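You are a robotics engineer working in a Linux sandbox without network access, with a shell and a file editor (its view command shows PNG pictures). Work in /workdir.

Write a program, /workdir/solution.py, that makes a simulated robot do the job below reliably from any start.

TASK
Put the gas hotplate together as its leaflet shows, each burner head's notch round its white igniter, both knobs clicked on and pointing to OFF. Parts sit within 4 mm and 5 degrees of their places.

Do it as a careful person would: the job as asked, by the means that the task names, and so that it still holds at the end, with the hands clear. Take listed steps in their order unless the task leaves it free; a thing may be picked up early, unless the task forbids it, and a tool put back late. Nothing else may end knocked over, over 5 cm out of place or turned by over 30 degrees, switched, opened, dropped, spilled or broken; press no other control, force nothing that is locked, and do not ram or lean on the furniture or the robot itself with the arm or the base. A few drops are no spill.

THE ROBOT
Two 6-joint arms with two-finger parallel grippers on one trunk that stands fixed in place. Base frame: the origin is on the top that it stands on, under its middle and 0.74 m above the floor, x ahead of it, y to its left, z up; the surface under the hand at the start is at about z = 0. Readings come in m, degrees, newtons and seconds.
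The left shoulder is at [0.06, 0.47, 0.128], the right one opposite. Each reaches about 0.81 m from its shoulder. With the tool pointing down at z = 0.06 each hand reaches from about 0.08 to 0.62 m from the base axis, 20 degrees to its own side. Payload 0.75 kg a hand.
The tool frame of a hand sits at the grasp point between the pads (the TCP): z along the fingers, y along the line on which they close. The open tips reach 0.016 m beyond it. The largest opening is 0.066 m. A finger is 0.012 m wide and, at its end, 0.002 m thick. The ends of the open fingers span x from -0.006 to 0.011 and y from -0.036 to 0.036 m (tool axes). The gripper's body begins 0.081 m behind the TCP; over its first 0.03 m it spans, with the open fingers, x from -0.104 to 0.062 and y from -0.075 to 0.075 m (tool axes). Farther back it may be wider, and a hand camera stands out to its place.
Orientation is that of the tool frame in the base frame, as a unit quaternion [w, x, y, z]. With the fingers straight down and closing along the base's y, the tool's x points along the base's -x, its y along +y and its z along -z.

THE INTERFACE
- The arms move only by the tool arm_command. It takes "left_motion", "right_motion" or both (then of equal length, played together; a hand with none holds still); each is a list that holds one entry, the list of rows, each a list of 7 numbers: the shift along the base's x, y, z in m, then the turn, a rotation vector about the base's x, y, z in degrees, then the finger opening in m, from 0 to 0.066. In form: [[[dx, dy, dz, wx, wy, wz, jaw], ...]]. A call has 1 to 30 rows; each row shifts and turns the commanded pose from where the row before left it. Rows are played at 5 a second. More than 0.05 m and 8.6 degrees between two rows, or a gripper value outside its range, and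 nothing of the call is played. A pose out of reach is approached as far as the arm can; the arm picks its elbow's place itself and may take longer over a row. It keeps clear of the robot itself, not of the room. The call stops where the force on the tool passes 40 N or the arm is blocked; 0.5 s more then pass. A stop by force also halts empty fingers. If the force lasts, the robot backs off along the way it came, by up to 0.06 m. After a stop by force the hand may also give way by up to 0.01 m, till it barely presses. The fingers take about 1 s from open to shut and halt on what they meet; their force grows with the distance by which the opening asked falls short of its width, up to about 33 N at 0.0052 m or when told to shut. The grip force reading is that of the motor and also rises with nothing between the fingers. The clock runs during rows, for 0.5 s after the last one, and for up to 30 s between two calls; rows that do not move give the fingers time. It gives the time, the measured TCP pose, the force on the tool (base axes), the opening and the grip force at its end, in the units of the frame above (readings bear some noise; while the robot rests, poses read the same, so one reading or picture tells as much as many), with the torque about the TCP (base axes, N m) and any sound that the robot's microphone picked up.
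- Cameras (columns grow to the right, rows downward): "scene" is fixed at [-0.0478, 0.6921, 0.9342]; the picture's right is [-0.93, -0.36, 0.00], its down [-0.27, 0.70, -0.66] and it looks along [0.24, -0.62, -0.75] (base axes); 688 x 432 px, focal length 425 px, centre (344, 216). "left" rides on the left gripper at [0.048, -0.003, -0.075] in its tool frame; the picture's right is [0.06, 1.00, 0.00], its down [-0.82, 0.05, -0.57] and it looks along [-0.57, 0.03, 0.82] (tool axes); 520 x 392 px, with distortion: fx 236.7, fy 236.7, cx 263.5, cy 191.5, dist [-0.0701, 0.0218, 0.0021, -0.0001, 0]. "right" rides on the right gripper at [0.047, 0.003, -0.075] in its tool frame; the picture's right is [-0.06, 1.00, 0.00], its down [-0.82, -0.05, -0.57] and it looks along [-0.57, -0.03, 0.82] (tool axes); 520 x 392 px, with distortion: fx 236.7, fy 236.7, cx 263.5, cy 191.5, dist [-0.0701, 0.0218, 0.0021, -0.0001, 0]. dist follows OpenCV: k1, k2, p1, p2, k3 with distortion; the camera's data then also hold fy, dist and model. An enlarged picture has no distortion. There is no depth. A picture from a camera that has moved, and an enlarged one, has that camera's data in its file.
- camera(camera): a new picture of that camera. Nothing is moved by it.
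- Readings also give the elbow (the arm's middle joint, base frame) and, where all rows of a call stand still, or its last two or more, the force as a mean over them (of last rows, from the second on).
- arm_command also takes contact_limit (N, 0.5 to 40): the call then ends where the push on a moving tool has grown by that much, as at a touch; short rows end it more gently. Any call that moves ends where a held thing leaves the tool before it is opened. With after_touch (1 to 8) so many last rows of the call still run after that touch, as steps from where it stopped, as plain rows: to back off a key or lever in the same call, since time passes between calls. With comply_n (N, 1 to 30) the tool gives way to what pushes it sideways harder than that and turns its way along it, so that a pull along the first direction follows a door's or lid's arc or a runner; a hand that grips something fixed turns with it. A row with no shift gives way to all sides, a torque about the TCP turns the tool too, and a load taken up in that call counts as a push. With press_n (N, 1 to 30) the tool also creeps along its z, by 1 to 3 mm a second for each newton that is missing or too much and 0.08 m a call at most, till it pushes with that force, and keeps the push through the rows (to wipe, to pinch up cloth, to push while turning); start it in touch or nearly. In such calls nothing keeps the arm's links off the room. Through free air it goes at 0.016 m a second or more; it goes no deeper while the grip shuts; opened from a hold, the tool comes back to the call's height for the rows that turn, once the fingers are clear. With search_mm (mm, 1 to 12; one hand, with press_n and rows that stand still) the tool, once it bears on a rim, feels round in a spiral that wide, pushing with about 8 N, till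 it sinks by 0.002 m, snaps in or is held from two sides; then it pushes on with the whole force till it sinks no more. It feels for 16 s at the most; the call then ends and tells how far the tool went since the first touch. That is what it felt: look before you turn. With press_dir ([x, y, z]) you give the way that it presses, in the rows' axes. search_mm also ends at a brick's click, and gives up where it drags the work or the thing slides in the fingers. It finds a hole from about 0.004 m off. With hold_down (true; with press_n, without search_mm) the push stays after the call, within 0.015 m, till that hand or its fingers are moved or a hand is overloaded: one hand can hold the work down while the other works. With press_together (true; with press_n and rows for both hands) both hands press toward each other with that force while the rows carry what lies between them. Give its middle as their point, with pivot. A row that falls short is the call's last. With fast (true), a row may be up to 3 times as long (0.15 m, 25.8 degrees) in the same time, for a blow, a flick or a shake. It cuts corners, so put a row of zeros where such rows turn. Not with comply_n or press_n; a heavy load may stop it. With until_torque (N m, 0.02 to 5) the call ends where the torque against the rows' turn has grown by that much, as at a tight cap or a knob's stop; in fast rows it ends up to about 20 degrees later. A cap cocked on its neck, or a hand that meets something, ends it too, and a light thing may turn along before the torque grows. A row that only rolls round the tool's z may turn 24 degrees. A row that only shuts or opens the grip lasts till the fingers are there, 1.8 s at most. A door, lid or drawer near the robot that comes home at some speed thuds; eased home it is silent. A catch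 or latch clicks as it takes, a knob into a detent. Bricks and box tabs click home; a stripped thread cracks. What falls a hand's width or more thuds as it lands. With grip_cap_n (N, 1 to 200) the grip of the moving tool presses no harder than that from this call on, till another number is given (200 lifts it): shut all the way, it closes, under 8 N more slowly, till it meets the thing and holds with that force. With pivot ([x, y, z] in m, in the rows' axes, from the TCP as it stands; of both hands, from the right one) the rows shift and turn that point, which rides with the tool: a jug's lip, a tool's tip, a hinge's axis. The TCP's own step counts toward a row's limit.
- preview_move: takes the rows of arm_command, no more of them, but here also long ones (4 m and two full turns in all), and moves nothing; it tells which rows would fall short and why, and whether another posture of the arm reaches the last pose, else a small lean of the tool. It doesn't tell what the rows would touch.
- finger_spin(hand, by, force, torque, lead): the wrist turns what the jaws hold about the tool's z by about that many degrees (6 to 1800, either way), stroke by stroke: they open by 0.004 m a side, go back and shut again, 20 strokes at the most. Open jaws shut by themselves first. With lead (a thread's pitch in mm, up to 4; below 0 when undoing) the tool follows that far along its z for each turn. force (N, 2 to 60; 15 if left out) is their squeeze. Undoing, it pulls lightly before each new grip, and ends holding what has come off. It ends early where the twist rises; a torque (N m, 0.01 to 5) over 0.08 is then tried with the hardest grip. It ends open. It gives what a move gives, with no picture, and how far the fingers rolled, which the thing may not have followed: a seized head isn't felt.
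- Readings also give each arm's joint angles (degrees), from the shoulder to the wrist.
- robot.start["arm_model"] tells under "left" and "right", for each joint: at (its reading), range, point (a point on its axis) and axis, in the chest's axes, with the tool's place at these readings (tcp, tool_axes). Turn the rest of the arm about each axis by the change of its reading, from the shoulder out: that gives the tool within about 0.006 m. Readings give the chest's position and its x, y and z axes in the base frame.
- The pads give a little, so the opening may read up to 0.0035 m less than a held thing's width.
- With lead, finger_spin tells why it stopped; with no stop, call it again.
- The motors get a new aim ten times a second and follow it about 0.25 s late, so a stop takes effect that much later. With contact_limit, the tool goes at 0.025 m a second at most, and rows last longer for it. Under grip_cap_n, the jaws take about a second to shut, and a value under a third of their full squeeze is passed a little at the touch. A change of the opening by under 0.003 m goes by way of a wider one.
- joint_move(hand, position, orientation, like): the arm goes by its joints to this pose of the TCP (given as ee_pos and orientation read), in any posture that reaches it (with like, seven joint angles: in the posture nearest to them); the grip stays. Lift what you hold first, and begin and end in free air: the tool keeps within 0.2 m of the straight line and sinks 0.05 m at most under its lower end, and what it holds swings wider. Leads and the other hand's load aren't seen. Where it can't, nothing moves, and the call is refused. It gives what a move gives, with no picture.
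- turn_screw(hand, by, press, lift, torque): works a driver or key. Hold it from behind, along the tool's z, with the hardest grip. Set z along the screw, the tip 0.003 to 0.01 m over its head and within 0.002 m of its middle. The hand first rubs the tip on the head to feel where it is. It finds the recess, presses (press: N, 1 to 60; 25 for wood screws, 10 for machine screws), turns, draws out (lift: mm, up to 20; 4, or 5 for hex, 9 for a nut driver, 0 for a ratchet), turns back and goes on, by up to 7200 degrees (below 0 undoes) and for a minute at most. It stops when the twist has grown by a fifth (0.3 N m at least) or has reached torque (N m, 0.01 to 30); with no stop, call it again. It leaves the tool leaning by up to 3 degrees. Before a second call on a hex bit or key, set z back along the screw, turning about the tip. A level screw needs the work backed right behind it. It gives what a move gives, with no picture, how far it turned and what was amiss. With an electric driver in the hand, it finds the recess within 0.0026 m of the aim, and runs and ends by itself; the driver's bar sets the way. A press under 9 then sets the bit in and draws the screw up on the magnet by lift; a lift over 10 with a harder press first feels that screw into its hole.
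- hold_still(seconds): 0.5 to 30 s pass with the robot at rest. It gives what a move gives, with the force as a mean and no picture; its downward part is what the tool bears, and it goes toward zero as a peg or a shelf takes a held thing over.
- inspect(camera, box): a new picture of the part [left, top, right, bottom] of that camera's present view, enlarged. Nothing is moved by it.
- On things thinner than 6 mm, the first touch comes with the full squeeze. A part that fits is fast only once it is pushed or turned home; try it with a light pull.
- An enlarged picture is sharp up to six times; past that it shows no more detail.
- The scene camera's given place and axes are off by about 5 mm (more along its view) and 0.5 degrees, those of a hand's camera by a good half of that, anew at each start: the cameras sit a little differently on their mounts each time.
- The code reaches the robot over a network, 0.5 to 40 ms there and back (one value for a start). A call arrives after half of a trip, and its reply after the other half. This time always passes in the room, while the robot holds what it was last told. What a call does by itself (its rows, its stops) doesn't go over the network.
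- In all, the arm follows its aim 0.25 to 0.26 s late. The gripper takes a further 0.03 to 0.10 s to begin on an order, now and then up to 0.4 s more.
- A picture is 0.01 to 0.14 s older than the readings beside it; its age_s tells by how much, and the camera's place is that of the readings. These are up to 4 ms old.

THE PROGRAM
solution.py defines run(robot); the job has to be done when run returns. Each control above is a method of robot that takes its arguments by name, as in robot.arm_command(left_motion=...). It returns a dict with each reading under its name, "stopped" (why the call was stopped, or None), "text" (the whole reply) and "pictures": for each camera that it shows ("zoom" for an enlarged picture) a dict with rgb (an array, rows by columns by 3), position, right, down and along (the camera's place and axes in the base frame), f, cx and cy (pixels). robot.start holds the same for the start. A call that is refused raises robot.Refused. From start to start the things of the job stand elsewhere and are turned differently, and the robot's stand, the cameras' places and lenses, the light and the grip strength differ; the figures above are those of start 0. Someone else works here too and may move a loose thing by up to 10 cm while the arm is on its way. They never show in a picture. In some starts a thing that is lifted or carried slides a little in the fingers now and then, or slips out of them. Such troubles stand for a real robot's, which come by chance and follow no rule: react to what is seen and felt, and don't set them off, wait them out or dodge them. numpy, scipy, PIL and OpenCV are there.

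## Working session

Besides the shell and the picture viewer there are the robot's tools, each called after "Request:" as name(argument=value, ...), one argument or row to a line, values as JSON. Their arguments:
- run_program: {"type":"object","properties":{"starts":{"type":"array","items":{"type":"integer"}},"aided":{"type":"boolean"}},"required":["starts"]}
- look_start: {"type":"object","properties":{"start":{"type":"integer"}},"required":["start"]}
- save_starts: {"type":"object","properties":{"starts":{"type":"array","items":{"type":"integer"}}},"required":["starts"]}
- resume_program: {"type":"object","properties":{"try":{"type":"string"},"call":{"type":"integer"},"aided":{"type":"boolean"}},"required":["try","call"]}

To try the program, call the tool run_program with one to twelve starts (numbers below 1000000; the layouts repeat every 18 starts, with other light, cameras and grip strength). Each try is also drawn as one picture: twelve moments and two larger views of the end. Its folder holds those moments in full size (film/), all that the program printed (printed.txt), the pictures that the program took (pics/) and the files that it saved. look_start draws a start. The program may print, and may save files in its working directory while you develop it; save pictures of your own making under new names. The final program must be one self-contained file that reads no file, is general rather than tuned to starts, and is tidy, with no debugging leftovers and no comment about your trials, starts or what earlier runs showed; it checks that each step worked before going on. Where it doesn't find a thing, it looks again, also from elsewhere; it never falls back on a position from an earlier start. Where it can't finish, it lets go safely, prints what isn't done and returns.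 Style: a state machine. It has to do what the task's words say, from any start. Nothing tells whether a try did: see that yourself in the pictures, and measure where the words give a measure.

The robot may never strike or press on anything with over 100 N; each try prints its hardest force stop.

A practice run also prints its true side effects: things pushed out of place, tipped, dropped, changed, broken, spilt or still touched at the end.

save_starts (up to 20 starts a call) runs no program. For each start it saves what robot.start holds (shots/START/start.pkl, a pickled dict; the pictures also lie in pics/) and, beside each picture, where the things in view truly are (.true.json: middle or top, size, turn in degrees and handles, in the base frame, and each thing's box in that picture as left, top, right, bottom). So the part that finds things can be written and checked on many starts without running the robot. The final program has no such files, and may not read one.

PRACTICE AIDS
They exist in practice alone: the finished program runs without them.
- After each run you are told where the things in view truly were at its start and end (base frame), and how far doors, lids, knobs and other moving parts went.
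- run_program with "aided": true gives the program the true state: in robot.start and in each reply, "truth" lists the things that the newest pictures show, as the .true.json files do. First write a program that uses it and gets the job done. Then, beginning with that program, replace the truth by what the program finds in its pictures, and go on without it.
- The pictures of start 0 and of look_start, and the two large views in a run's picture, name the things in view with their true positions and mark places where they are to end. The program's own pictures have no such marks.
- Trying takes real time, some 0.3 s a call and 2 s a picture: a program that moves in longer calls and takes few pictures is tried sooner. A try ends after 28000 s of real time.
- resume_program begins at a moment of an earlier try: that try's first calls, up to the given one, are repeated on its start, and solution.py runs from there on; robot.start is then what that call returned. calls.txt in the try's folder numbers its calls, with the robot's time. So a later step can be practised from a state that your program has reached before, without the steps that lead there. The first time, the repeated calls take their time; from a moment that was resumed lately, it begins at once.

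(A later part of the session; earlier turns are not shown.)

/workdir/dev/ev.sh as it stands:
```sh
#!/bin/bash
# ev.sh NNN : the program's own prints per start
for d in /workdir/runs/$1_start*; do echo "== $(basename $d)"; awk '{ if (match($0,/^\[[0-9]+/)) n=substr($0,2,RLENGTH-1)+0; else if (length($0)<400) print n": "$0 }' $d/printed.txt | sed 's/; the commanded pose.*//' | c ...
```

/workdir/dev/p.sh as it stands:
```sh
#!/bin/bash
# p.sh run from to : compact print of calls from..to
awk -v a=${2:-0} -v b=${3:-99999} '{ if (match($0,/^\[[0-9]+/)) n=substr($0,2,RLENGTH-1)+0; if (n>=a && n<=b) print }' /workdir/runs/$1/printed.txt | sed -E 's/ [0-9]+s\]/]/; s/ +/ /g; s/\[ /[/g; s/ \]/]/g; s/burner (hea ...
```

Request:
run_program(
  starts=[39,8,49,37,57,62],
  aided=true,
)

```text
start 39: the program ran to its end; ended at 1692 s after 1271 calls; force stops 0; side effects: none; picture: runs/020_start39/film.png
truly, at the start (base frame, m): drip pan middle [0.388, 0.223, 0.01], turned 125.0 degrees; burner head middle [0.411, 0.388, 0.01], turned -156.0 degrees; burner cap middle [0.309, 0.396, 0.008], turned -76.0 degrees; small grate middle [0.443, -0.369, 0.021], turned -67.0 degrees; drip pan middle [0.113, 0.158, 0.01], turned -72.0 degrees; burner head middle [0.572, 0.253, 0.01], turned 88.0 degrees; burner cap middle [0.611, -0.448, 0.008], turned -171.0 degrees; small grate middle [0.08, -0.31, 0.021], turned -84.0 degrees; red knob middle [0.283, -0.489, 0.014], turned 102.0 degrees; red knob middle [0.437, -0.548, 0.014], turned -55.0 degrees; gas hotplate middle [0.348, -0.065, 0.039], turned -90.0 degrees; hotplate leaflet middle [0.642, -0.032, 0.133], turned -92.0 degrees
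truly, at the end (base frame, m): drip pan middle [0.37, 0.023, 0.063], turned 167.0 degrees; burner head middle [0.37, 0.022, 0.072], turned -90.0 degrees; burner cap middle [0.369, 0.022, 0.084], turned 88.0 degrees; small grate middle [0.369, 0.024, 0.078], turned -90.0 degrees; drip pan middle [0.371, -0.153, 0.063], turned -11.0 degrees; burner head middle [0.37, -0.153, 0.072], turned -91.0 degrees; burner cap middle [0.371, -0.154, 0.084], turned -126.0 degrees; small grate middle [0.37, -0.154, 0.078], turned -90.0 degrees; red knob middle [0.262, 0.023, 0.08], turned -90.0 degrees; red knob middle [0.262, -0.153, 0.08], turned -90.0 degrees; linen tray middle [0.375, 0.82, 0.023], turned 0.0 degrees; coffee filter ring middle [0.355, -0.895, 0.013], turned -90.0 degrees
                                                                                                                                                                                                                                                                                                                                                                                                                                                                                                                                                                                                                                                                                                                                                                                                                                                                                                                                                                                                                                                                                                                                                                                                                                                                                                                                                                                                                                                                                                                                                                                                                                                                         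                                                                                                                                                                                                                                                                                                                                                                                                                                                                                                                                                                                                                                                                                                                                                                                                                                                                                                                         .

start 8: the program ran to its end; ended at 1608 s after 1248 calls; force stops 0; side effects: none; picture: runs/020_start8/film.png
truly, at the start (base frame, m): drip pan middle [0.359, 0.375, 0.01], turned -84.0 degrees; burner head middle [0.501, 0.357, 0.01], turned -66.0 degrees; burner cap middle [0.2, 0.474, 0.008], turned 123.0 degrees; small grate middle [0.534, -0.296, 0.021], turned -20.0 degrees; drip pan middle [0.031, 0.267, 0.01], turned 178.0 degrees; burner head middle [0.331, 0.544, 0.01], turned -29.0 degrees; burner cap middle [0.336, -0.287, 0.008], turned 53.0 degrees; small grate middle [0.093, -0.282, 0.021], turned 124.0 degrees; red knob middle [0.251, -0.448, 0.014], turned 136.0 degrees; red knob middle [0.398, -0.39, 0.014], turned -118.0 degrees; gas hotplate middle [0.298, 0.035, 0.039], turned -90.0 degrees; hotplate leaflet middle [0.583, 0.041, 0.133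], turned -92.0 degrees; coffee filter ring middle [0.305, -0.795, 0.013], turned -90.0 degrees
truly, at the end (base frame, m): drip pan middle [0.319, 0.122, 0.063], turned -111.0 degrees; burner head middle [0.32, -0.052, 0.072], turned -89.0 degrees; burner cap middle [0.32, 0.121, 0.084], turned 63.0 degrees; small grate middle [0.319, -0.054, 0.078], turned 0.0 degrees; drip pan middle [0.319, -0.053, 0.063], turned -87.0 degrees; burner head middle [0.32, 0.122, 0.072], turned -90.0 degrees; burner cap middle [0.321, -0.051, 0.084], turned 84.0 degrees; small grate middle [0.32, 0.124, 0.078], turned 180.0 degrees; red knob middle [0.212, 0.123, 0.08], turned -90.0 degrees; red knob middle [0.212, -0.053, 0.08], turned -90.0 degrees; coffee filter ring middle [0.305, -0.795, 0.013], turned -90.0 degrees; coffee basket middle [0.355, -0.915, 0.023], turned -90.0 degrees; linen tray middle [0.325, 0.92, 0.023], turned 0.0 degrees; pump stem middle [0.235, -0.985, 0.08], turned -90.0 degrees
                                                                                                                                                                                                                                                                                                                                                                                                                                                                                                                                                                                                                                                                                                                                                                                                                                                                                                                                                                                                                                                                                                                                                                                                                                                                                                                                                                                                                                           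                                                                                                                                                                                                                                                                                                                                                                                                                                                                                                                                                                                                                                                                                                                                                                                                                                                                                                                                                                                                                                                                                                                                                       .

start 49: the program ran to its end; ended at 1540 s after 1199 calls; force stops 0; side effects: none; picture: runs/020_start49/film.png
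truly, at the start (base frame, m): drip pan middle [0.384, 0.325, 0.01], turned -64.0 degrees; burner head middle [0.242, 0.351, 0.01], turned -129.0 degrees; burner cap middle [0.422, 0.534, 0.008], turned -43.0 degrees; small grate middle [0.469, -0.352, 0.021], turned 6.0 degrees; drip pan middle [0.626, 0.289, 0.01], turned 147.0 degrees; burner head middle [0.332, 0.513, 0.01], turned -176.0 degrees; burner cap middle [0.592, -0.34, 0.008], turned -178.0 degrees; small grate middle [0.233, -0.366, 0.021], turned 80.0 degrees; red knob middle [0.399, -0.47, 0.014], turned 168.0 degrees; red knob middle [0.418, -0.548, 0.014], turned 119.0 degrees; gas hotplate middle [0.348, -0.015, 0.039], turned -90.0 degrees; hotplate leaflet middle [0.61, -0.04, 0.133], turned -96.0 degrees; coffee filter ring middle [0.355, -0.845, 0.013], turned -90.0 degrees
truly, at the end (base frame, m): drip pan middle [0.37, 0.073, 0.063], turned -85.0 degrees; burner head middle [0.37, -0.103, 0.072], turned -90.0 degrees; burner cap middle [0.372, 0.074, 0.084], turned -106.0 degrees; small grate middle [0.369, -0.104, 0.078], turned 90.0 degrees; drip pan middle [0.37, -0.102, 0.063], turned 79.0 degrees; burner head middle [0.371, 0.073, 0.072], turned -92.0 degrees; burner cap middle [0.369, -0.103, 0.084], turned -28.0 degrees; small grate middle [0.37, 0.074, 0.078], turned 90.0 degrees; red knob middle [0.262, 0.073, 0.08], turned -90.0 degrees; red knob middle [0.262, -0.103, 0.08], turned -90.0 degrees; coffee filter ring middle [0.355, -0.845, 0.013], turned -90.0 degrees; linen tray middle [0.375, 0.87, 0.023], turned 0.0 degrees; coffee basket middle [0.405, -0.965, 0.023], turned -90.0 degrees
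                                                                                                                                                                                                                                                                                                                                                                                                                                                                                                                                                                                                                                                                                                                                                                                                                                                                                                                                                                                                                                                                                                                                                                                                                                                                                                                                                                                                                                                                                                                                                                                                                                                                                                                                                                                                                                                                                                                                                                                                                                                                                                                                                                                                                                                                                                                                                                                                                                                                                                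                                                                                                  .

start 37: the program ran to its end; ended at 1506 s after 1161 calls; force stops 0; side effects: none; picture: runs/020_start37/film.png
truly, at the start (base frame, m): drip pan middle [0.353, 0.302, 0.01], turned -95.0 degrees; burner head middle [0.589, 0.374, 0.01], turned 69.0 degrees; burner cap middle [0.393, 0.465, 0.008], turned -163.0 degrees; small grate middle [0.415, -0.302, 0.021], turned -105.0 degrees; drip pan middle [0.085, 0.225, 0.01], turned -148.0 degrees; burner head middle [0.193, 0.447, 0.01], turned 179.0 degrees; burner cap middle [0.52, -0.456, 0.008], turned -92.0 degrees; small grate middle [0.081, -0.244, 0.021], turned -2.0 degrees; red knob middle [0.256, -0.409, 0.014], turned 8.0 degrees; red knob middle [0.362, -0.561, 0.014], turned -179.0 degrees; gas hotplate middle [0.349, -0.015, 0.039], turned -90.0 degrees; hotplate leaflet middle [0.644, -0.049, 0.133], turned -92.0 degrees
truly, at the end (base frame, m): drip pan middle [0.369, 0.072, 0.063], turned -93.0 degrees; burner head middle [0.37, 0.072, 0.072], turned -89.0 degrees; burner cap middle [0.37, 0.071, 0.084], turned 152.0 degrees; small grate middle [0.37, 0.073, 0.078], turned -90.0 degrees; drip pan middle [0.369, -0.102, 0.063], turned -73.0 degrees; burner head middle [0.37, -0.102, 0.072], turned -92.0 degrees; burner cap middle [0.37, -0.101, 0.084], turned -46.0 degrees; small grate middle [0.369, -0.103, 0.078], turned -90.0 degrees; red knob middle [0.262, 0.073, 0.08], turned -90.0 degrees; red knob middle [0.262, -0.103, 0.08], turned -90.0 degrees; coffee filter ring middle [0.355, -0.845, 0.013], turned -90.0 degrees; linen tray middle [0.375, 0.87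, 0.023], turned 0.0 degrees; coffee basket middle [0.405, -0.965, 0.023], turned -90.0 degrees
                                                                                                                                                                                                                                                                                                                                                                                                                                                                                                                                                                                                                                                                                                                                                                                                                                                                                                                                                                                                                                                                                                                                                                                                                                                                                                                                                                                                                                                                                                                                                                                                                                                                                                                                                                                                                                                                                                                                                                                                                                                                                                                                                                                                                                                                                                                                                                                                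                                                                                                                                                                                                  .

start 57: the program ran to its end; ended at 1424 s after 1119 calls; force stops 0; side effects: none; picture: runs/020_start57/film.png
truly, at the start (base frame, m): drip pan middle [0.388, 0.223, 0.01], turned 125.0 degrees; burner head middle [0.411, 0.388, 0.01], turned -156.0 degrees; burner cap middle [0.309, 0.396, 0.008], turned -76.0 degrees; small grate middle [0.443, -0.369, 0.021], turned -67.0 degrees; drip pan middle [0.113, 0.158, 0.01], turned -72.0 degrees; burner head middle [0.572, 0.253, 0.01], turned 88.0 degrees; burner cap middle [0.611, -0.448, 0.008], turned -171.0 degrees; small grate middle [0.08, -0.31, 0.021], turned -84.0 degrees; red knob middle [0.283, -0.489, 0.014], turned 102.0 degrees; red knob middle [0.437, -0.548, 0.014], turned -55.0 degrees; gas hotplate middle [0.348, -0.065, 0.039], turned -90.0 degrees; hotplate leaflet middle [0.642, -0.032, 0.133], turned -92.0 degrees
truly, at the end (base frame, m): drip pan middle [0.371, 0.021, 0.063], turned 169.0 degrees; burner head middle [0.37, 0.024, 0.072], turned -91.0 degrees; burner cap middle [0.371, 0.024, 0.084], turned 118.0 degrees; small grate middle [0.369, -0.154, 0.078], turned -90.0 degrees; drip pan middle [0.369, -0.152, 0.063], turned -12.0 degrees; burner head middle [0.37, -0.152, 0.072], turned -90.0 degrees; burner cap middle [0.371, -0.152, 0.084], turned -126.0 degrees; small grate middle [0.369, 0.022, 0.078], turned 180.0 degrees; red knob middle [0.262, 0.023, 0.08], turned -90.0 degrees; red knob middle [0.262, -0.153, 0.08], turned -90.0 degrees; linen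 tray middle [0.375, 0.82, 0.023], turned 0.0 degrees; coffee filter ring middle [0.355, -0.895, 0.013], turned -90.0 degrees
                                                                                                                                                                                                                                                                                                                                                                                                                                                                                                                                                                                                                                                                                                                                                                                                                                                                                                                                                                                                                                                                                                                                                                                                                                                                                                                                                                                                                                                                                                                                                                                                                                                                                                                                                                                                                                                                                                                                                                                                                                                                                                                                                                                                                                                                                                                                                                  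                                                                                                                                                                                                                                .

start 62: the program ran to its end; ended at 1739 s after 1334 calls; force stops 0; side effects: none; picture: runs/020_start62/film.png
truly, at the start (base frame, m): drip pan middle [0.359, 0.375, 0.01], turned -84.0 degrees; burner head middle [0.501, 0.357, 0.01], turned -66.0 degrees; burner cap middle [0.2, 0.474, 0.008], turned 123.0 degrees; small grate middle [0.534, -0.296, 0.021], turned -20.0 degrees; drip pan middle [0.031, 0.267, 0.01], turned 178.0 degrees; burner head middle [0.331, 0.544, 0.01], turned -29.0 degrees; burner cap middle [0.336, -0.287, 0.008], turned 53.0 degrees; small grate middle [0.093, -0.282, 0.021], turned 124.0 degrees; red knob middle [0.251, -0.448, 0.014], turned 136.0 degrees; red knob middle [0.398, -0.39, 0.014], turned -118.0 degrees; hotplate leaflet middle [0.583, 0.041, 0.133], turned -92.0 degrees; gas hotplate middle [0.298, 0.035, 0.039], turned -90.0 degrees; coffee filter ring middle [0.305, -0.795, 0.013], turned -90.0 degrees
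truly, at the end (base frame, m): drip pan middle [0.32, 0.123, 0.063], turned -116.0 degrees; burner head middle [0.32, -0.054, 0.072], turned -89.0 degrees; burner cap middle [0.321, 0.122, 0.084], turned 47.0 degrees; small grate middle [0.319, -0.054, 0.078], turned -90.0 degrees; drip pan middle [0.321, -0.055, 0.063], turned -86.0 degrees; burner head middle [0.32, 0.122, 0.072], turned -90.0 degrees; burner cap middle [0.321, -0.054, 0.084], turned 83.0 degrees; small grate middle [0.32, 0.123, 0.078], turned 90.0 degrees; red knob middle [0.212, 0.123, 0.08], turned -90.0 degrees; red knob middle [0.212, -0.053, 0.08], turned -90.0 degrees; coffee filter ring middle [0.305, -0.795, 0.013], turned -90.0 degrees; coffee basket middle [0.355, -0.915, 0.023], turned -90.0 degrees; linen tray middle [0.325, 0.92, 0.023], turned 0.0 degrees; pump stem middle [0.235, -0.985, 0.08], turned -90.0 degrees
                                                                                                                                                                                                                                                                                                                                                                                                                                                                                                                                                                                                                                                                                                                                                                                                                                                                                                                                                                                                                                                                                                                                                                                                                                                                                                                                                                                                                                                                                                                                          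                                                                                                                                                                                                                                                                                                                                                                                                                                                                                                                                                                                                                                                                                                                                                                                                                                                                                                                                                                                                                                                        .
```

```bash
cd /workdir; dev/ev.sh 020; for d in runs/020_*; do echo $d $(grep -c "APPROACH " $d/printed.txt) $(grep "real " $d/printed.txt); done; python3 dev/inserts.py 020 | tail -30; ls runs/020_start39
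```

```text
== 020_start37
106: APPROACH: the drip pan is not where it was
1160: real 1179 s, cpu 118 s, pictures 261
== 020_start39
337: CARRY: stopped in row 6 (left hand): the held thing left the tool
928: ALIGN: stopped in row 4 (right hand): the held thing left the tool
1270: real 1427 s, cpu 223 s, pictures 299
== 020_start49
535: APPROACH: the burner cap is not where it was
804: CARRY: stopped in row 30 (right hand): the held thing left the tool
1198: real 1173 s, cpu 109 s, pictures 285
== 020_start57
1118: real 1162 s, cpu 104 s, pictures 239
== 020_start62
363: CARRY: stopped in row 30 (left hand): the held thing left the tool
806: ALIGN: the grate does not sit right in the hand
1332: real 1385 s, cpu 148 s, pictures 290
== 020_start8
107: APPROACH: the drip pan is not where it was
819: CARRY: stopped in row 10 (right hand): the held thing left the tool
1246: real 1244 s, cpu 126 s, pictures 266
runs/020_start37 15 real 1179 s, cpu 118 s, pictures 261
runs/020_start39 16 real 1427 s, cpu 223 s, pictures 299
runs/020_start49 15 real 1173 s, cpu 109 s, pictures 285
runs/020_start57 12 real 1162 s, cpu 104 s, pictures 239
runs/020_start62 15 real 1385 s, cpu 148 s, pictures 290
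runs/020_start8 16 real 1244 s, cpu 126 s, pictures 266
pan 12 lowers [ 0 12] []
  near ALIGN 10 xy [0.4 0.5 0.6] z [-30.6 -29.8 -27.9] tilt [0.3 0.7 0.9] yaw 0.31
  near INSERT 10 xy [0.7 1.4 1.5] z [-1.6 -0.5 -0.2] tilt [0.2 0.8 1. ] yaw 0.36
   far ALIGN 2 xy [0.4 0.5 0.6] z [-29.4 -29.3 -29.2] tilt [0.3 0.4 0.4] yaw 0.14
   far INSERT 2 xy [0.7 0.8 0.8] z [-0.7 -0.5 -0.3] tilt [0.1 0.2 0.2] yaw 0.41
head 13 lowers [ 0 10  1  0  1  0  1] [('020_start62', '418', 'WITHDRAW')]
  near ALIGN 13 xy [0.6 1.3 2.6] z [-26.6 -19.5 -16.9] tilt [0.3 0.5 0.9] yaw 0.17
  near INSERT 13 xy [1.1 1.6 1.8] z [-9.3 -0.5  0. ] tilt [0.4 1.1 1.7] yaw 0.22
cap 12 lowers [ 0 11  0  0  0  0  1] []
  near ALIGN 12 xy [0.5 0.8 0.9] z [-10.5  -7.   -4.3] tilt [0.4 0.9 1. ] yaw 0.23
  near INSERT 12 xy [0.6 1.4 1.6] z [0.2 0.8 1.7] tilt [0.3 1.1 1.1] yaw 0.54
grate5 14 lowers [ 2 12] [('020_start39', '925', 'RECOVER'), ('020_start62', '804', 'RECOVER')]
  near ALIGN 11 xy [0.5 1.3 1.6] z [-10.6  -8.9  -7. ] tilt [0.3 0.8 0.8] yaw 0.26
  near INSERT 11 xy [0.8 1.8 2.8] z [-1.5 -0.8  0.2] tilt [0.3 0.5 1.2] yaw 0.24
   far ALIGN 1 xy [0.7 0.7 0.7] z [-13.3 -13.3 -13.3] tilt [0.4 0.4 0.4] yaw 0.1
   far INSERT 1 xy [0.3 0.3 0.3] z [-0.4 -0.4 -0.4] tilt [0.5 0.5 0.5] yaw 0.01
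knob 12 lowers [ 0 11  1] []
  near ALIGN 10 xy [0.4 1.5 1.9] z [-13.8 -12.8 -11.1] tilt [0.1 0.5 0.6] yaw 0.29
  near INSERT 10 xy [0.6 1.5 2.2] z [-0.   0.2  1.1] tilt [0.3 0.6 0.6] yaw 0.35
   far ALIGN 2 xy [1.  1.3 1.4] z [-11.7 -10.9 -10.2] tilt [1.  1.2 1.2] yaw 0.19
   far INSERT 2 xy [2.1 2.3 2.4] z [0.4 0.5 0.6] tilt [0.8 0.9 1. ] yaw 0.23
calls.txt
film
film.png
log.pkl
notes.pkl
pics
printed.txt
solution.py
```

```bash
cd /workdir; W=230 dev/p.sh 020_start49 770 830; echo; W=230 dev/p.sh 020_start8 785 840 | grep -v "meas"; echo; W=230 dev/p.sh 020_start62 775 830| grep -v "meas"; echo;  W=230 dev/p.sh 020_start39 895 945| grep -v "meas"
```

```text
[770] meas grate sup 0.93 343 at [229.2 -367.2 -1.5] yaw 79.7 tilt 0.3 d [-1.2 0.8 0.6 0.2 -0.6 -0.] | T [-3.9 -1.2 -1.5] yaw -0.3 tilt 0
[775] meas grate sup 0.93 290 at [229.5 -367.2 -1.4] yaw 79.8 tilt 0.4 d [0.3 0.1 0.1 -0.4 -0.2 0.1] | T [-3.6 -1. -1.4] yaw -0.2 tilt 0
[780] meas grate sup 0.91 241 at [229.4 -367. -1.4] yaw 79.7 tilt 0.4 d [-0.1 0.2 -0. -0.3 -0.2 -0.] | T [-3.7 -0.9 -1.4] yaw -0.3 tilt 0
[780] GRASP
[792] lower 21.6/2 18.5/2 16.3/3 15.1/2 12.8/3 11.5/3 8.9/2 6.3/2 5.9/3 4.5/3 2.1/3 0.2/2 stray 0.72
[795] rise 0.0/8 2.5/-7 stray 0.9
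[801] rise 0.0/-4 2.3/-8 5.8/-7 11.7/-7 22.7/-7 25.0/-7 stray 0.99
[802] load grate True sup 0.91 0.91 1 at [253.1 -366.6 24.8] d [1. 0.7 0. -0.1 -0. -0.1] | T [-3.9 -0.7 -1.2] yaw -0.3 tilt 0
[802] grip vs plan [-1. -1.3 0.2 0.5 -0.1 -0.1] gap 39.9
[802] CARRY
[804] REPLY {'heard': 'thud', 'stopped in row 30 (right hand)': 'the held thing left the tool; the commanded pose is now the measured one'}
CARRY: stopped in row 30 (right hand): the held thing left the tool; the commanded pose is now the measured one
[804] RECOVER
[811] rise 0.0/-1 1.2/-1 5.0/-2 7.0/-2 13.9/-3 25.0/-3 stray 0.49
[811] SURVEY
[814] meas grate sup 0.91 408 at [131.8 -66.2 0.4] yaw 85.4 tilt 0.8 d [1.8 1.2 0.4 -0. -0.8 1.4] | T [-1.5 -1.2 0.4] yaw -0.6 tilt 0
[814] ADD grate [131.8 -66.2 0.4] tilt 1 | T [-1.5 -1.2 0.4] yaw -0.6 tilt 0
[814] CHOOSE
[815] plate moved False sup 0.82 2071 [-0.05 -0.04 0.67 -0.12 -0.01 0.05]
[815] CHECK
[818] bearings True sup 0.85 855 [-0.41 -0.4 0.15 0.22 -0.13 -0.]
[819] meas cap sup 0.85 150 at [368.7 72.7 76.7] yaw -60.3 tilt 0.2 d [-0.6 0.3 0.1 -0.1 1.1 0.] | T [-1.3 -1.3 0.2] yaw 0.0 tilt 0
[820] meas head sup 0.96 72 at [369. 71.7 61.5] yaw -0.4 tilt 1.2 d [0.1 0.1 -0.3 0.9 0.7 0.1] | T [0. -1.6 -0.5] yaw -0.4 tilt 0
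[821] meas pan sup 0.96 298 at [369.6 70.9 52.4] yaw -15.3 tilt 0.4 d [-0. 0.1 -0.7 -0.3 -0.4 -0.] | T [-0.5 -2.1 -0.6] yaw 0.0 tilt 0
[823] bearings True sup 0.84 1028 [-0.55 0.1 -0.27 -0.09 -0.17 0.02]
[824] meas cap sup 0.78 151 at [368.6 71.3 77.6] yaw -60.3 tilt 1.7 d [-0.7 -1. 1. -0.7 3. 0.] | T [-1.2 -2.6 1.1] yaw 0.0 tilt 0
[825] meas head sup 0.94 70 at [369.3 72.2 60.1] yaw 0.0 tilt 0.6 d [0.4 0.6 -1.7 -0.7 0.8 0.6] | T [0.3 -0.8 -1.9] yaw 0.0 tilt 0
[826] meas pan sup 0.95 290 at [369.5 71.2 52.3] yaw -15.3 tilt 0.5 d [-0.1 0.4 -0.8 -0. -0.5 -0.] | T [-0.5 -1.9 -0.7] yaw 0.0 tilt 0
[829] bearings True sup 0.81 898 [0.37 0.11 0.73 0.09 0.05 0.]
[830] meas cap sup 0.85 150 at [370.1 73.2 77.2] yaw -60.4 tilt 3.3 d [0.8 0.8 0.5 0.9 -1.8 0.] | T [-0.3 -1. 0.6] yaw 0.0 tilt 0

[795] GRASP
[809] lower 20.0/2 17.2/3 14.9/1 13.8/2 12.2/2 9.9/2 8.2/3 6.5/2 4.8/2 2.6/2 0.4/2 0.2/2 stray 1.14
[812] rise 0.0/7 3.4/-8 stray 0.91
[817] rise 0.0/-4 3.6/-7 8.7/-7 16.1/-7 25.7/-7 stray 1.18
[818] load grate True sup 0.86 0.86 1 at [100.5 -251.1 26.4] d [-0.9 1.2 -0.3 0.1 0.4 -0.2] | T [-8.5 2.9 -0.6] yaw 0.6 tilt 0
[818] grip vs plan [-2.3 -0.8 -0.5 0.2 -0.9 0.2] gap 40.1
[818] CARRY
[819] RECOVER
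[827] rise 0.0/1 0.9/-2 3.3/-3 6.9/-3 13.5/-3 23.2/-3 25.6/-3 stray 0.83
[827] SURVEY
[830] ADD grate [64.3 -259.4 0.4] tilt 0 | T [-7.6 2.7 0.4] yaw 0.7 tilt 0
[830] CHOOSE
[831] plate moved False sup 0.77 1586 [0.84 -0.83 -1.08 0.03 0.14 -0.1]
[831] APPROACH grate right burner 0 from [64. -259. 0.] to [84. -130. 0.] cost 6.87 lean 5 yaws -50 0

[781] GRASP
[793] lower 19.7/2 17.9/2 16.3/2 14.0/2 12.4/2 9.8/2 7.7/2 6.3/2 4.6/2 1.6/2 0.3/2 -0.2/2 stray 1.73
[796] rise 0.0/4 4.4/-7 stray 2.3
[801] rise 0.0/-4 4.3/-7 9.4/-7 17.4/-7 25.3/-7 stray 1.42
[802] load grate True sup 0.86 0.86 1 at [102.3 -250.2 27.2] d [0.1 0.7 0.1 -0.5 -0.6 0.1] | T [-5.9 4. -0.8] yaw 0.7 tilt 1
[802] grip vs plan [-0.9 -0.1 -0.5 0.5 -0.2 0.1] gap 40.0
[802] CARRY
[804] ALIGN
[806] load grate True sup 0.4 0.86 13 at [322.3 -51.1 110.9] d [6. 0. 5.4 -0.1 -14.9 0.4] | T [-5. 3.1 -0.7] yaw 0.2 tilt 14
ALIGN: the grate does not sit right in the hand
[806] RECOVER
[807] SET_ASIDE
[812] rise 0.0/-5 2.9/-6 5.0/-6 8.7/-6 10.5/-7 13.4/-6 stray 0.57
[812] CARRY
[813] PUT_DOWN
[814] load grate True sup 0.81 0.81 1 at [339.7 -276.5 68.1] d [-0.1 -0.2 0. 0.2 0. -0.1] | T [-5.4 2.4 -0.7] yaw 0.3 tilt 15
[829] lower 32.8/-1 30.8/-1 29.4/-1 27.7/-1 25.9/-1 22.9/-1 21.6/-1 20.1/-1 19.9/7 stray 0.97
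[829] miss [-4.68 4.11 -16.03 10.43 11.29 -0.09] gap 34.7
[829] RELEASE

[900] GRASP
[912] lower 21.1/2 18.9/2 17.2/2 13.6/2 12.4/2 11.1/2 9.3/2 7.8/2 5.0/1 3.1/2 2.1/2 0.9/2 -0.7/2 stray 1.0
[921] rise 0.0/5 0.7/-6 1.4/-7 2.6/-7 5.4/-7 11.8/-7 21.0/-7 25.7/-7 stray 1.23
[922] load grate True sup 0.8 0.8 1 at [444.3 -371.7 24.8] d [-0.1 -0. 0.1 0.5 -0. -0.] | T [1.2 -2. -1.2] yaw -0.3 tilt 1
[922] grip vs plan [0.1 -0.1 -1.7 -0.5 0.1 0.1] gap 40.1
[922] CARRY
[925] ALIGN
[927] load grate True sup 0.67 0.74 153 at [376.2 23.7 126.4] d [0. 2.7 2.2 4.7 -0.1 -0.1] | T [4.9 -1.7 -0.7] yaw -0.5 tilt 3
[927] grip vs plan [0.1 2.7 -3.8 -5.2 0. 0.2] gap 39.0
[927] bearings True sup 0.8 2023 [0.32 0.02 0.34 0.07 0.09 -0.08]
[928] RECOVER
[934] rise 0.0/-1 0.4/-2 1.0/-3 12.5/-3 27.4/-4 stray 0.64
[934] SURVEY
[939] ADD grate [375.6 36.4 63.4] tilt 0 | T [5.7 -0.7 -0.6] yaw -0.9 tilt 0
[939] askew grate near [375. 24. 110.] 32 best 0.87 cpu 69
[939] CHOOSE
[940] plate moved False sup 0.72 1196 [-0.11 0.08 0.02 0.06 -0.46 0.11]
[940] APPROACH grate left burner 1 from [376. 36. 63.] to [375. 22. 56.] cost 4.00 lean 5 yaws -180 179
```

Request:
run_program(
  starts=[100,101,102,104,105,106,107,108,110,112,113,114],
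  aided=true,
)

```text
start 100: the program ran to its end; ended at 1590 s after 1209 calls; force stops 0; side effects: none; picture: runs/021_start100/film.png
truly, at the start (base frame, m): drip pan middle [0.434, 0.31, 0.01], turned -88.0 degrees; burner head middle [0.638, 0.353, 0.01], turned -120.0 degrees; burner cap middle [0.309, 0.469, 0.008], turned 167.0 degrees; small grate middle [0.44, -0.304, 0.021], turned 159.0 degrees; drip pan middle [0.128, 0.242, 0.01], turned 109.0 degrees; burner head middle [0.43, 0.476, 0.01], turned -132.0 degrees; burner cap middle [0.296, -0.509, 0.008], turned 53.0 degrees; small grate middle [0.141, -0.206, 0.021], turned 88.0 degrees; red knob middle [0.609, -0.325, 0.014], turned -89.0 degrees; red knob middle [0.291, -0.402, 0.014], turned -59.0 degrees; gas hotplate middle [0.349, -0.015, 0.039], turned -90.0 degrees; hotplate leaflet middle [0.632, 0.043, 0.133], turned -86.0 degrees
truly, at the end (base frame, m): drip pan middle [0.369, -0.101, 0.063], turned -58.0 degrees; burner head middle [0.37, -0.102, 0.072], turned -89.0 degrees; burner cap middle [0.369, 0.074, 0.084], turned 122.0 degrees; small grate middle [0.369, -0.104, 0.078], turned -180.0 degrees; drip pan middle [0.369, 0.072, 0.063], turned 154.0 degrees; burner head middle [0.369, 0.074, 0.072], turned -90.0 degrees; burner cap middle [0.369, -0.102, 0.084], turned 112.0 degrees; small grate middle [0.369, 0.074, 0.078], turned 90.0 degrees; red knob middle [0.262, 0.073, 0.08], turned -90.0 degrees; red knob middle [0.262, -0.103, 0.08], turned -90.0 degrees; coffee filter ring middle [0.355, -0.845, 0.013], turned -90.0 degrees; linen tray middle [0.375, 0.87, 0.023], turned 0.0 degrees; coffee basket middle [0.405, -0.965, 0.023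], turned -90.0 degrees
                                                                                                                                                                                                                                                                                                                                                                                                                                                                                                                                                                                                                                                                                                                                                                                                                                                                                                                                                                                                                                                                                                                                                                                                                                                                                                                                                                                                                                                                                                                                                                                                                                                                                                                                                                                                                                                                                                                                                                                                                                                                                                                                                                                                                                                                                                                                                                                                                                                                        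                                                                                                                          .

start 101: the program ran to its end; ended at 1410 s after 1121 calls; force stops 0; side effects: none; picture: runs/021_start101/film.png
truly, at the start (base frame, m): drip pan middle [0.393, 0.312, 0.01], turned -111.0 degrees; burner head middle [0.565, 0.33, 0.01], turned -7.0 degrees; burner cap middle [0.525, 0.432, 0.008], turned 67.0 degrees; small grate middle [0.47, -0.305, 0.021], turned 152.0 degrees; drip pan middle [0.077, 0.241, 0.01], turned -106.0 degrees; burner head middle [0.438, 0.539, 0.01], turned -169.0 degrees; burner cap middle [0.437, -0.488, 0.008], turned -74.0 degrees; small grate middle [0.145, -0.256, 0.021], turned -179.0 degrees; red knob middle [0.335, -0.447, 0.014], turned 178.0 degrees; red knob middle [0.204, -0.409, 0.014], turned -56.0 degrees; gas hotplate middle [0.348, 0.035, 0.039], turned -90.0 degrees; hotplate leaflet middle [0.618, 0.038, 0.133], turned -93.0 degrees
truly, at the end (base frame, m): drip pan middle [0.369, 0.121, 0.063], turned -146.0 degrees; burner head middle [0.37, -0.053, 0.072], turned -90.0 degrees; burner cap middle [0.371, 0.124, 0.084], turned 48.0 degrees; small grate middle [0.369, 0.123, 0.078], turned -90.0 degrees; drip pan middle [0.37, -0.054, 0.063], turned -4.0 degrees; burner head middle [0.37, 0.124, 0.072], turned -89.0 degrees; burner cap middle [0.372, -0.053, 0.084], turned -14.0 degrees; small grate middle [0.371, -0.053, 0.078], turned -180.0 degrees; red knob middle [0.262, -0.053, 0.08], turned -90.0 degrees; red knob middle [0.262, 0.123, 0.08], turned -90.0 degrees; coffee filter ring middle [0.355, -0.795, 0.013], turned -90.0 degrees; coffee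 basket middle [0.405, -0.915, 0.023], turned -90.0 degrees; linen tray middle [0.375, 0.92, 0.023], turned 0.0 degrees; pump stem middle [0.285, -0.985, 0.08], turned -90.0 degrees
                                                                                                                                                                                                                                                                                                                                                                                                                                                                                                                                                                                                                                                                                                                                                                                                                                                                                                                                                                                                                                                                                                                                                                                                                                                                                                                                                                                                                                                                                                                                                                                                                                                                                                                                                                                                                                                                                                                                                                                                                                                                                                                                                                                                                                                                                                          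                                                                                                                                                                                                                                                                                        .

start 102: the program ran to its end; ended at 1475 s after 1177 calls; force stops 0; side effects: none; picture: runs/021_start102/film.png
truly, at the start (base frame, m): drip pan middle [0.422, 0.252, 0.01], turned -87.0 degrees; burner head middle [0.585, 0.422, 0.01], turned -115.0 degrees; burner cap middle [0.31, 0.3, 0.008], turned 152.0 degrees; small grate middle [0.414, -0.355, 0.021], turned -88.0 degrees; drip pan middle [0.306, 0.47, 0.01], turned 90.0 degrees; burner head middle [0.479, 0.494, 0.01], turned 16.0 degrees; burner cap middle [0.245, -0.486, 0.008], turned -102.0 degrees; small grate middle [0.238, -0.336, 0.021], turned -171.0 degrees; red knob middle [0.468, -0.495, 0.014], turned -19.0 degrees; gas hotplate middle [0.349, -0.015, 0.039], turned -90.0 degrees; hotplate leaflet middle [0.63, 0.106, 0.133], turned -87.0 degrees
truly, at the end (base frame, m): drip pan middle [0.368, -0.102, 0.063], turned -79.0 degrees; burner head middle [0.37, -0.103, 0.072], turned -92.0 degrees; burner cap middle [0.372, 0.073, 0.084], turned 121.0 degrees; small grate middle [0.37, -0.104, 0.078], turned 0.0 degrees; drip pan middle [0.371, 0.074, 0.063], turned 26.0 degrees; burner head middle [0.37, 0.073, 0.072], turned -91.0 degrees; burner cap middle [0.37, -0.104, 0.084], turned -102.0 degrees; small grate middle [0.369, 0.074, 0.078], turned 90.0 degrees; red knob middle [0.262, -0.103, 0.08], turned -90.0 degrees; red knob middle [0.262, 0.073, 0.08], turned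 -90.0 degrees; coffee filter ring middle [0.355, -0.845, 0.013], turned -90.0 degrees; linen tray middle [0.375, 0.87, 0.023], turned 0.0 degrees; coffee basket middle [0.405, -0.965, 0.023], turned -90.0 degrees
                                                                                                                                                                                                                                                                                                                                                                                                                                                                                                                                                                                                                                                                                                                                                                                                                                                                                                                                                                                                                                                                                                                                                                                                                                                                                                                                                                                                                                                                                                                                                                                                                                                                                                                                                                                                                                                                                                                                                                                                                                                                                                                                                                                                                                                                          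                                                                                                                                                                                                                                                                                                                        .

start 104: the program ran to its end; ended at 1648 s after 1344 calls; force stops 0; side effects: none; picture: runs/021_start104/film.png
truly, at the start (base frame, m): drip pan middle [0.401, 0.331, 0.01], turned -84.0 degrees; burner head middle [0.536, 0.392, 0.01], turned -163.0 degrees; burner cap middle [0.061, 0.259, 0.008], turned 165.0 degrees; small grate middle [0.412, -0.277, 0.021], turned -89.0 degrees; drip pan middle [0.251, 0.361, 0.01], turned -104.0 degrees; burner head middle [0.435, 0.464, 0.01], turned 40.0 degrees; burner cap middle [0.541, -0.41, 0.008], turned -39.0 degrees; small grate middle [0.222, -0.303, 0.021], turned -98.0 degrees; red knob middle [0.254, -0.48, 0.014], turned -101.0 degrees; red knob middle [0.435, -0.408, 0.014], turned -46.0 degrees; gas hotplate middle [0.298, 0.035, 0.039], turned -90.0 degrees; hotplate leaflet middle [0.579, 0.022, 0.133], turned -89.0 degrees
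truly, at the end (base frame, m): drip pan middle [0.32, -0.052, 0.063], turned -59.0 degrees; burner head middle [0.321, -0.053, 0.072], turned -91.0 degrees; burner cap middle [0.321, 0.124, 0.084], turned -150.0 degrees; small grate middle [0.32, 0.123, 0.078], turned 0.0 degrees; drip pan middle [0.32, 0.125, 0.063], turned -116.0 degrees; burner head middle [0.32, 0.124, 0.072], turned -90.0 degrees; burner cap middle [0.322, -0.052, 0.084], turned 6.0 degrees; small grate middle [0.32, -0.054, 0.078], turned -90.0 degrees; red knob middle [0.212, -0.053, 0.08], turned -90.0 degrees; red knob middle [0.212, 0.123, 0.08], turned -91.0 degrees; coffee filter ring middle [0.305, -0.795, 0.013], turned -90.0 degrees; coffee basket middle [0.355, -0.915, 0.023], turned -90.0 degrees; linen tray middle [0.325, 0.92, 0.023], turned 0.0 degrees; pump stem middle [0.235, -0.985, 0.08], turned -90.0 degrees
                                                                                                                                                                                                                                                                                                                                                                                                                                                                                                                                                                                                                                                                                                                                                                                                                                                                                                                                                                                                                                                                                                                                                                                                                                                                                                                                                                                                                                                                                                                                           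                                                                                                                                                                                                                                                                                                                                                                                                                                                                                                                                                                                                                                                                                                                                                                                                                                                                                                                                                                                                                                                       .

start 105: the program ran to its end; ended at 1466 s after 1180 calls; force stops 0; side effects: none; picture: runs/021_start105/film.png
truly, at the start (base frame, m): drip pan middle [0.458, 0.263, 0.01], turned -82.0 degrees; burner head middle [0.536, 0.395, 0.01], turned 40.0 degrees; burner cap middle [0.23, 0.462, 0.008], turned -51.0 degrees; small grate middle [0.535, -0.378, 0.021], turned 168.0 degrees; drip pan middle [0.288, 0.336, 0.01], turned 109.0 degrees; burner head middle [0.431, 0.424, 0.01], turned -57.0 degrees; burner cap middle [0.402, -0.277, 0.008], turned 19.0 degrees; small grate middle [0.231, -0.361, 0.021], turned 12.0 degrees; red knob middle [0.238, -0.495, 0.014], turned 106.0 degrees; red knob middle [0.381, -0.436, 0.014], turned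 -130.0 degrees; gas hotplate middle [0.349, -0.015, 0.039], turned -90.0 degrees; hotplate leaflet middle [0.608, -0.057, 0.133], turned -89.0 degrees
truly, at the end (base frame, m): drip pan middle [0.371, -0.103, 0.063], turned -60.0 degrees; burner head middle [0.37, 0.073, 0.072], turned -90.0 degrees; burner cap middle [0.37, 0.072, 0.084], turned -97.0 degrees; small grate middle [0.369, 0.074, 0.078], turned 180.0 degrees; drip pan middle [0.371, 0.073, 0.063], turned 59.0 degrees; burner head middle [0.37, -0.103, 0.072], turned -90.0 degrees; burner cap middle [0.371, -0.103, 0.084], turned -12.0 degrees; small grate middle [0.369, -0.104, 0.078], turned 90.0 degrees; red knob middle [0.262, 0.073, 0.08], turned -90.0 degrees; red knob middle [0.262, -0.103, 0.08], turned -90.0 degrees; coffee filter ring middle [0.355, -0.845, 0.013], turned -90.0 degrees; linen tray middle [0.375, 0.87, 0.023], turned 0.0 degrees; coffee basket middle [0.405, -0.965, 0.023], turned -90.0 degrees
                                                                                                                                                                                                                                                                                                                                                                                                                                                                                                                                                                                                                                                                                                                                                                                                                                                                                                                                                                                                                                                                                                                                                                                                                                                                                                                                                                                                                                               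                                                                                                                                                                                                                                                                                                                                                                                                                                                                                                                                                                                                                                                                                                                                                                                                                                                                                                                                                                                                                                                                                                                                                   .

start 106: the program ran to its end; ended at 1496 s after 1197 calls; force stops 0; side effects: none; picture: runs/021_start106/film.png
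truly, at the start (base frame, m): drip pan middle [0.44, 0.385, 0.01], turned 177.0 degrees; burner head middle [0.323, 0.35, 0.01], turned 85.0 degrees; burner cap middle [0.334, 0.512, 0.008], turned -154.0 degrees; small grate middle [0.48, -0.326, 0.021], turned -86.0 degrees; drip pan middle [0.15, 0.305, 0.01], turned -74.0 degrees; burner head middle [0.457, 0.521, 0.01], turned -18.0 degrees; burner cap middle [0.498, -0.452, 0.008], turned -60.0 degrees; small grate middle [0.259, -0.303, 0.021], turned -108.0 degrees; red knob middle [0.373, -0.481, 0.014], turned 75.0 degrees; gas hotplate middle [0.349, -0.015, 0.039], turned -90.0 degrees; hotplate leaflet middle [0.587, 0.071, 0.133], turned -90.0 degrees
truly, at the end (base frame, m): drip pan middle [0.37, -0.103, 0.063], turned 175.0 degrees; burner head middle [0.37, 0.074, 0.072], turned -89.0 degrees; burner cap middle [0.371, 0.073, 0.084], turned 146.0 degrees; small grate middle [0.369, -0.104, 0.078], turned -90.0 degrees; drip pan middle [0.372, 0.074, 0.063], turned -71.0 degrees; burner head middle [0.37, -0.102, 0.072], turned -90.0 degrees; burner cap middle [0.37, -0.101, 0.084], turned 61.0 degrees; small grate middle [0.369, 0.073, 0.078], turned -180.0 degrees; red knob middle [0.262, -0.103, 0.08], turned -90.0 degrees; red knob middle [0.262, 0.073, 0.08], turned -90.0 degrees; coffee filter ring middle [0.355, -0.845, 0.013], turned -90.0 degrees; linen tray middle [0.375, 0.87, 0.023], turned 0.0 degrees; coffee basket middle [0.405, -0.965, 0.023], turned -90.0 degrees
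                                                                                                                                                                                                                                                                                                                                                                                                                                                                                                                                                                                                                                                                                                                                                                                                                                                                                                                                                                                                                                                                                                                                                                                                                                                                                                                                                                                                                                                                                                                                                                                                                                                                                                                                                                                                                                                                                                                                                                                                                                                                                                                                                                                                                                                                                                                                                                                                                                                                                                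                                                                                                  .

start 107: the program ran to its end; ended at 1445 s after 1114 calls; force stops 0; side effects: none; picture: runs/021_start107/film.png
truly, at the start (base frame, m): drip pan middle [0.46, 0.339, 0.01], turned -76.0 degrees; burner head middle [0.666, 0.382, 0.01], turned 69.0 degrees; burner cap middle [0.278, 0.474, 0.008], turned 168.0 degrees; small grate middle [0.497, -0.304, 0.021], turned -160.0 degrees; drip pan middle [0.187, 0.338, 0.01], turned 15.0 degrees; burner head middle [0.367, 0.483, 0.01], turned 111.0 degrees; burner cap middle [0.379, -0.442, 0.008], turned -125.0 degrees; small grate middle [0.153, -0.244, 0.021], turned 3.0 degrees; red knob middle [0.503, -0.116, 0.014], turned -92.0 degrees; red knob middle [0.21, -0.407, 0.014], turned 75.0 degrees; coffee filter ring middle [0.355, -0.795, 0.013], turned -90.0 degrees; coffee basket middle [0.405, -0.915, 0.023], turned -90.0 degrees; gas hotplate middle [0.348, 0.035, 0.039], turned -90.0 degrees
truly, at the end (base frame, m): drip pan middle [0.371, -0.054, 0.063], turned -26.0 degrees; burner head middle [0.371, -0.053, 0.072], turned -92.0 degrees; burner cap middle [0.37, 0.122, 0.084], turned 125.0 degrees; small grate middle [0.37, 0.124, 0.078], turned -180.0 degrees; drip pan middle [0.37, 0.122, 0.063], turned 1.0 degrees; burner head middle [0.37, 0.122, 0.072], turned -88.0 degrees; burner cap middle [0.372, -0.053, 0.084], turned -66.0 degrees; small grate middle [0.369, -0.054, 0.078], turned 0.0 degrees; red knob middle [0.262, -0.053, 0.08], turned -90.0 degrees; red knob middle [0.262, 0.123, 0.08], turned -90.0 degrees; coffee filter ring middle [0.355, -0.795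, 0.013], turned -90.0 degrees; coffee basket middle [0.405, -0.915, 0.023], turned -90.0 degrees; linen tray middle [0.375, 0.92, 0.023], turned 0.0 degrees; pump stem middle [0.285, -0.985, 0.08], turned -90.0 degrees
                                                                                                                                                                                                                                                                                                                                                                                                                                                                                                                                                                                                                                                                                                                                                                                                                                                                                                                                                                                                                                                                                                                                                                                                                                                                                                                                                                                                                                                                                                                                                                                                                                                                                                                                                                                                                                                                                                                                                                                                                                                                                                                                                                                                                                                                    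                                                                                                                                                                                                                                                                                                                              .

start 108: the program ran to its end; ended at 1669 s after 1282 calls; force stops 0; side effects: none; picture: runs/021_start108/film.png
truly, at the start (base frame, m): drip pan middle [0.322, 0.287, 0.01], turned -104.0 degrees; burner head middle [0.559, 0.274, 0.01], turned 105.0 degrees; burner cap middle [0.224, 0.405, 0.008], turned 44.0 degrees; small grate middle [0.467, -0.318, 0.021], turned -85.0 degrees; drip pan middle [0.073, 0.15, 0.01], turned 154.0 degrees; burner head middle [0.432, 0.439, 0.01], turned 114.0 degrees; burner cap middle [0.512, -0.448, 0.008], turned -166.0 degrees; small grate middle [0.213, -0.3, 0.021], turned -102.0 degrees; red knob middle [0.189, -0.445, 0.014], turned -50.0 degrees; red knob middle [0.334, -0.464, 0.014], turned -134.0 degrees; gas hotplate middle [0.349, -0.015, 0.039], turned -90.0 degrees; hotplate leaflet middle [0.642, -0.011, 0.133], turned -93.0 degrees
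truly, at the end (base frame, m): drip pan middle [0.37, 0.073, 0.063], turned -94.0 degrees; burner head middle [0.37, -0.103, 0.072], turned -89.0 degrees; burner cap middle [0.37, 0.072, 0.084], turned 13.0 degrees; small grate middle [0.369, 0.074, 0.078], turned -90.0 degrees; drip pan middle [0.369, -0.101, 0.063], turned -174.0 degrees; burner head middle [0.37, 0.073, 0.072], turned -91.0 degrees; burner cap middle [0.37, -0.104, 0.084], turned -63.0 degrees; small grate middle [0.369, -0.102, 0.078], turned 180.0 degrees; red knob middle [0.262, 0.073, 0.08], turned -90.0 degrees; red knob middle [0.262, -0.103, 0.08], turned -90.0 degrees; coffee filter ring middle [0.355, -0.845, 0.013], turned -90.0 degrees; linen tray middle [0.375, 0.87, 0.023], turned 0.0 degrees; coffee basket middle [0.405, -0.965, 0.023], turned -90.0 degrees
                                                                                                                                                                                                                                                                                                                                                                                                                                                                                                                                                                                                                                                                                                                                                                                                                                                                                                                                                                                                                                                                                                                                                                                                                                                                                                                                                                                                                                                                                                                                                                                                       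                                                                                                                                                                                                                                                                                                                                                                                                                                                                                                                                                                                                                                                                                                                                                                                                                                                                                                                                                                                           .

start 110: the program ran to its end; ended at 1585 s after 1238 calls; force stops 0; side effects: none; picture: runs/021_start110/film.png
truly, at the start (base frame, m): drip pan middle [0.342, 0.437, 0.01], turned -6.0 degrees; burner head middle [0.43, 0.286, 0.01], turned -104.0 degrees; burner cap middle [0.33, 0.242, 0.008], turned 166.0 degrees; small grate middle [0.613, -0.37, 0.021], turned -62.0 degrees; drip pan middle [0.135, 0.175, 0.01], turned -97.0 degrees; burner head middle [0.188, 0.493, 0.01], turned -5.0 degrees; burner cap middle [0.209, -0.383, 0.008], turned 162.0 degrees; small grate middle [0.335, -0.314, 0.021], turned -88.0 degrees; red knob middle [0.429, -0.536, 0.014], turned -87.0 degrees; red knob middle [0.194, -0.24, 0.014], turned 130.0 degrees; gas hotplate middle [0.349, -0.015, 0.039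], turned -90.0 degrees; hotplate leaflet middle [0.586, 0.006, 0.133], turned -90.0 degrees
truly, at the end (base frame, m): drip pan middle [0.368, -0.101, 0.063], turned -12.0 degrees; burner head middle [0.371, 0.073, 0.072], turned -93.0 degrees; burner cap middle [0.372, 0.073, 0.084], turned -179.0 degrees; small grate middle [0.369, 0.074, 0.078], turned -90.0 degrees; drip pan middle [0.372, 0.073, 0.063], turned -86.0 degrees; burner head middle [0.371, -0.103, 0.072], turned -88.0 degrees; burner cap middle [0.372, -0.103, 0.084], turned 177.0 degrees; small grate middle [0.37, -0.102, 0.078], turned -90.0 degrees; red knob middle [0.262, -0.103, 0.08], turned -90.0 degrees; red knob middle [0.262, 0.073, 0.08], turned -90.0 degrees; coffee filter ring middle [0.355, -0.845, 0.013], turned -90.0 degrees; linen tray middle [0.375, 0.87, 0.023], turned 0.0 degrees; coffee basket middle [0.405, -0.965, 0.023], turned -90.0 degrees
                                                                                                                                                                                                                                                                                                                                                                                                                                                                                                                                                                                                                                                                                                                                                                                                                                                                                                                                                                                                                                                                                                                                                                                                                                                                                                                                                                                                                                                                                                     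                                                                                                                                                                                                                                                                                                                                                                                                                                                                                                                                                                                                                                                                                                                                                                                                                                                                                                                                                                                                                                                                                             .

start 112: the program ran to its end; ended at 1502 s after 1200 calls; force stops 0; side effects: none; picture: runs/021_start112/film.png
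truly, at the start (base frame, m): drip pan middle [0.585, 0.221, 0.01], turned 54.0 degrees; burner head middle [0.344, 0.178, 0.01], turned -167.0 degrees; burner cap middle [0.517, 0.419, 0.008], turned -2.0 degrees; small grate middle [0.396, -0.341, 0.021], turned -98.0 degrees; drip pan middle [0.104, 0.204, 0.01], turned 44.0 degrees; burner head middle [0.23, 0.384, 0.01], turned 35.0 degrees; burner cap middle [0.265, -0.376, 0.008], turned 82.0 degrees; small grate middle [0.131, -0.287, 0.021], turned 171.0 degrees; red knob middle [0.316, -0.467, 0.014], turned 5.0 degrees; red knob middle [0.215, -0.525, 0.014], turned 70.0 degrees; gas hotplate middle [0.348, -0.065, 0.039], turned -90.0 degrees; hotplate leaflet middle [0.633, -0.149, 0.133], turned -85.0 degrees
truly, at the end (base frame, m): drip pan middle [0.369, -0.154, 0.063], turned 11.0 degrees; burner head middle [0.371, -0.153, 0.072], turned -92.0 degrees; burner cap middle [0.369, 0.023, 0.084], turned -121.0 degrees; small grate middle [0.37, 0.023, 0.078], turned -89.0 degrees; drip pan middle [0.369, 0.022, 0.063], turned 15.0 degrees; burner head middle [0.369, 0.023, 0.072], turned -90.0 degrees; burner cap middle [0.371, -0.152, 0.084], turned 127.0 degrees; small grate middle [0.37, -0.154, 0.078], turned 90.0 degrees; red knob middle [0.262, 0.023, 0.08], turned -90.0 degrees; red knob middle [0.262, -0.153, 0.08], turned -90.0 degrees; linen tray middle [0.375, 0.82, 0.023], turned 0.0 degrees; coffee filter ring middle [0.355, -0.895, 0.013], turned -90.0 degrees
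                                                                                                                                                                                                                                                                                                                                                                                                                                                                                                                                                                                                                                                                                                                                                                                                                                                                                                                                                                                                                                                                                                                                                                                                                                                                                                                                                                                                                                                                                                                                                                                                                                                                                                                                                                                                                                                                                                                                                                                                                                                                                                                                                                                                                                                                                                                                                                                                                                                                                                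                                                                                                  .

start 113: the program ran to its end; ended at 1403 s after 1111 calls; force stops 0; side effects: none; picture: runs/021_start113/film.png
truly, at the start (base frame, m): drip pan middle [0.521, 0.338, 0.01], turned -58.0 degrees; burner head middle [0.495, 0.526, 0.01], turned 161.0 degrees; burner cap middle [0.381, 0.564, 0.008], turned -67.0 degrees; small grate middle [0.468, -0.293, 0.021], turned -112.0 degrees; drip pan middle [0.207, 0.325, 0.01], turned -130.0 degrees; burner head middle [0.216, 0.544, 0.01], turned -144.0 degrees; burner cap middle [0.38, -0.478, 0.008], turned 31.0 degrees; small grate middle [0.183, -0.266, 0.021], turned -71.0 degrees; red knob middle [0.315, -0.345, 0.014], turned 148.0 degrees; red knob middle [0.245, -0.42, 0.014], turned -62.0 degrees; gas hotplate middle [0.348, 0.035, 0.039], turned -90.0 degrees; hotplate leaflet middle [0.639, 0.026, 0.133], turned -91.0 degrees
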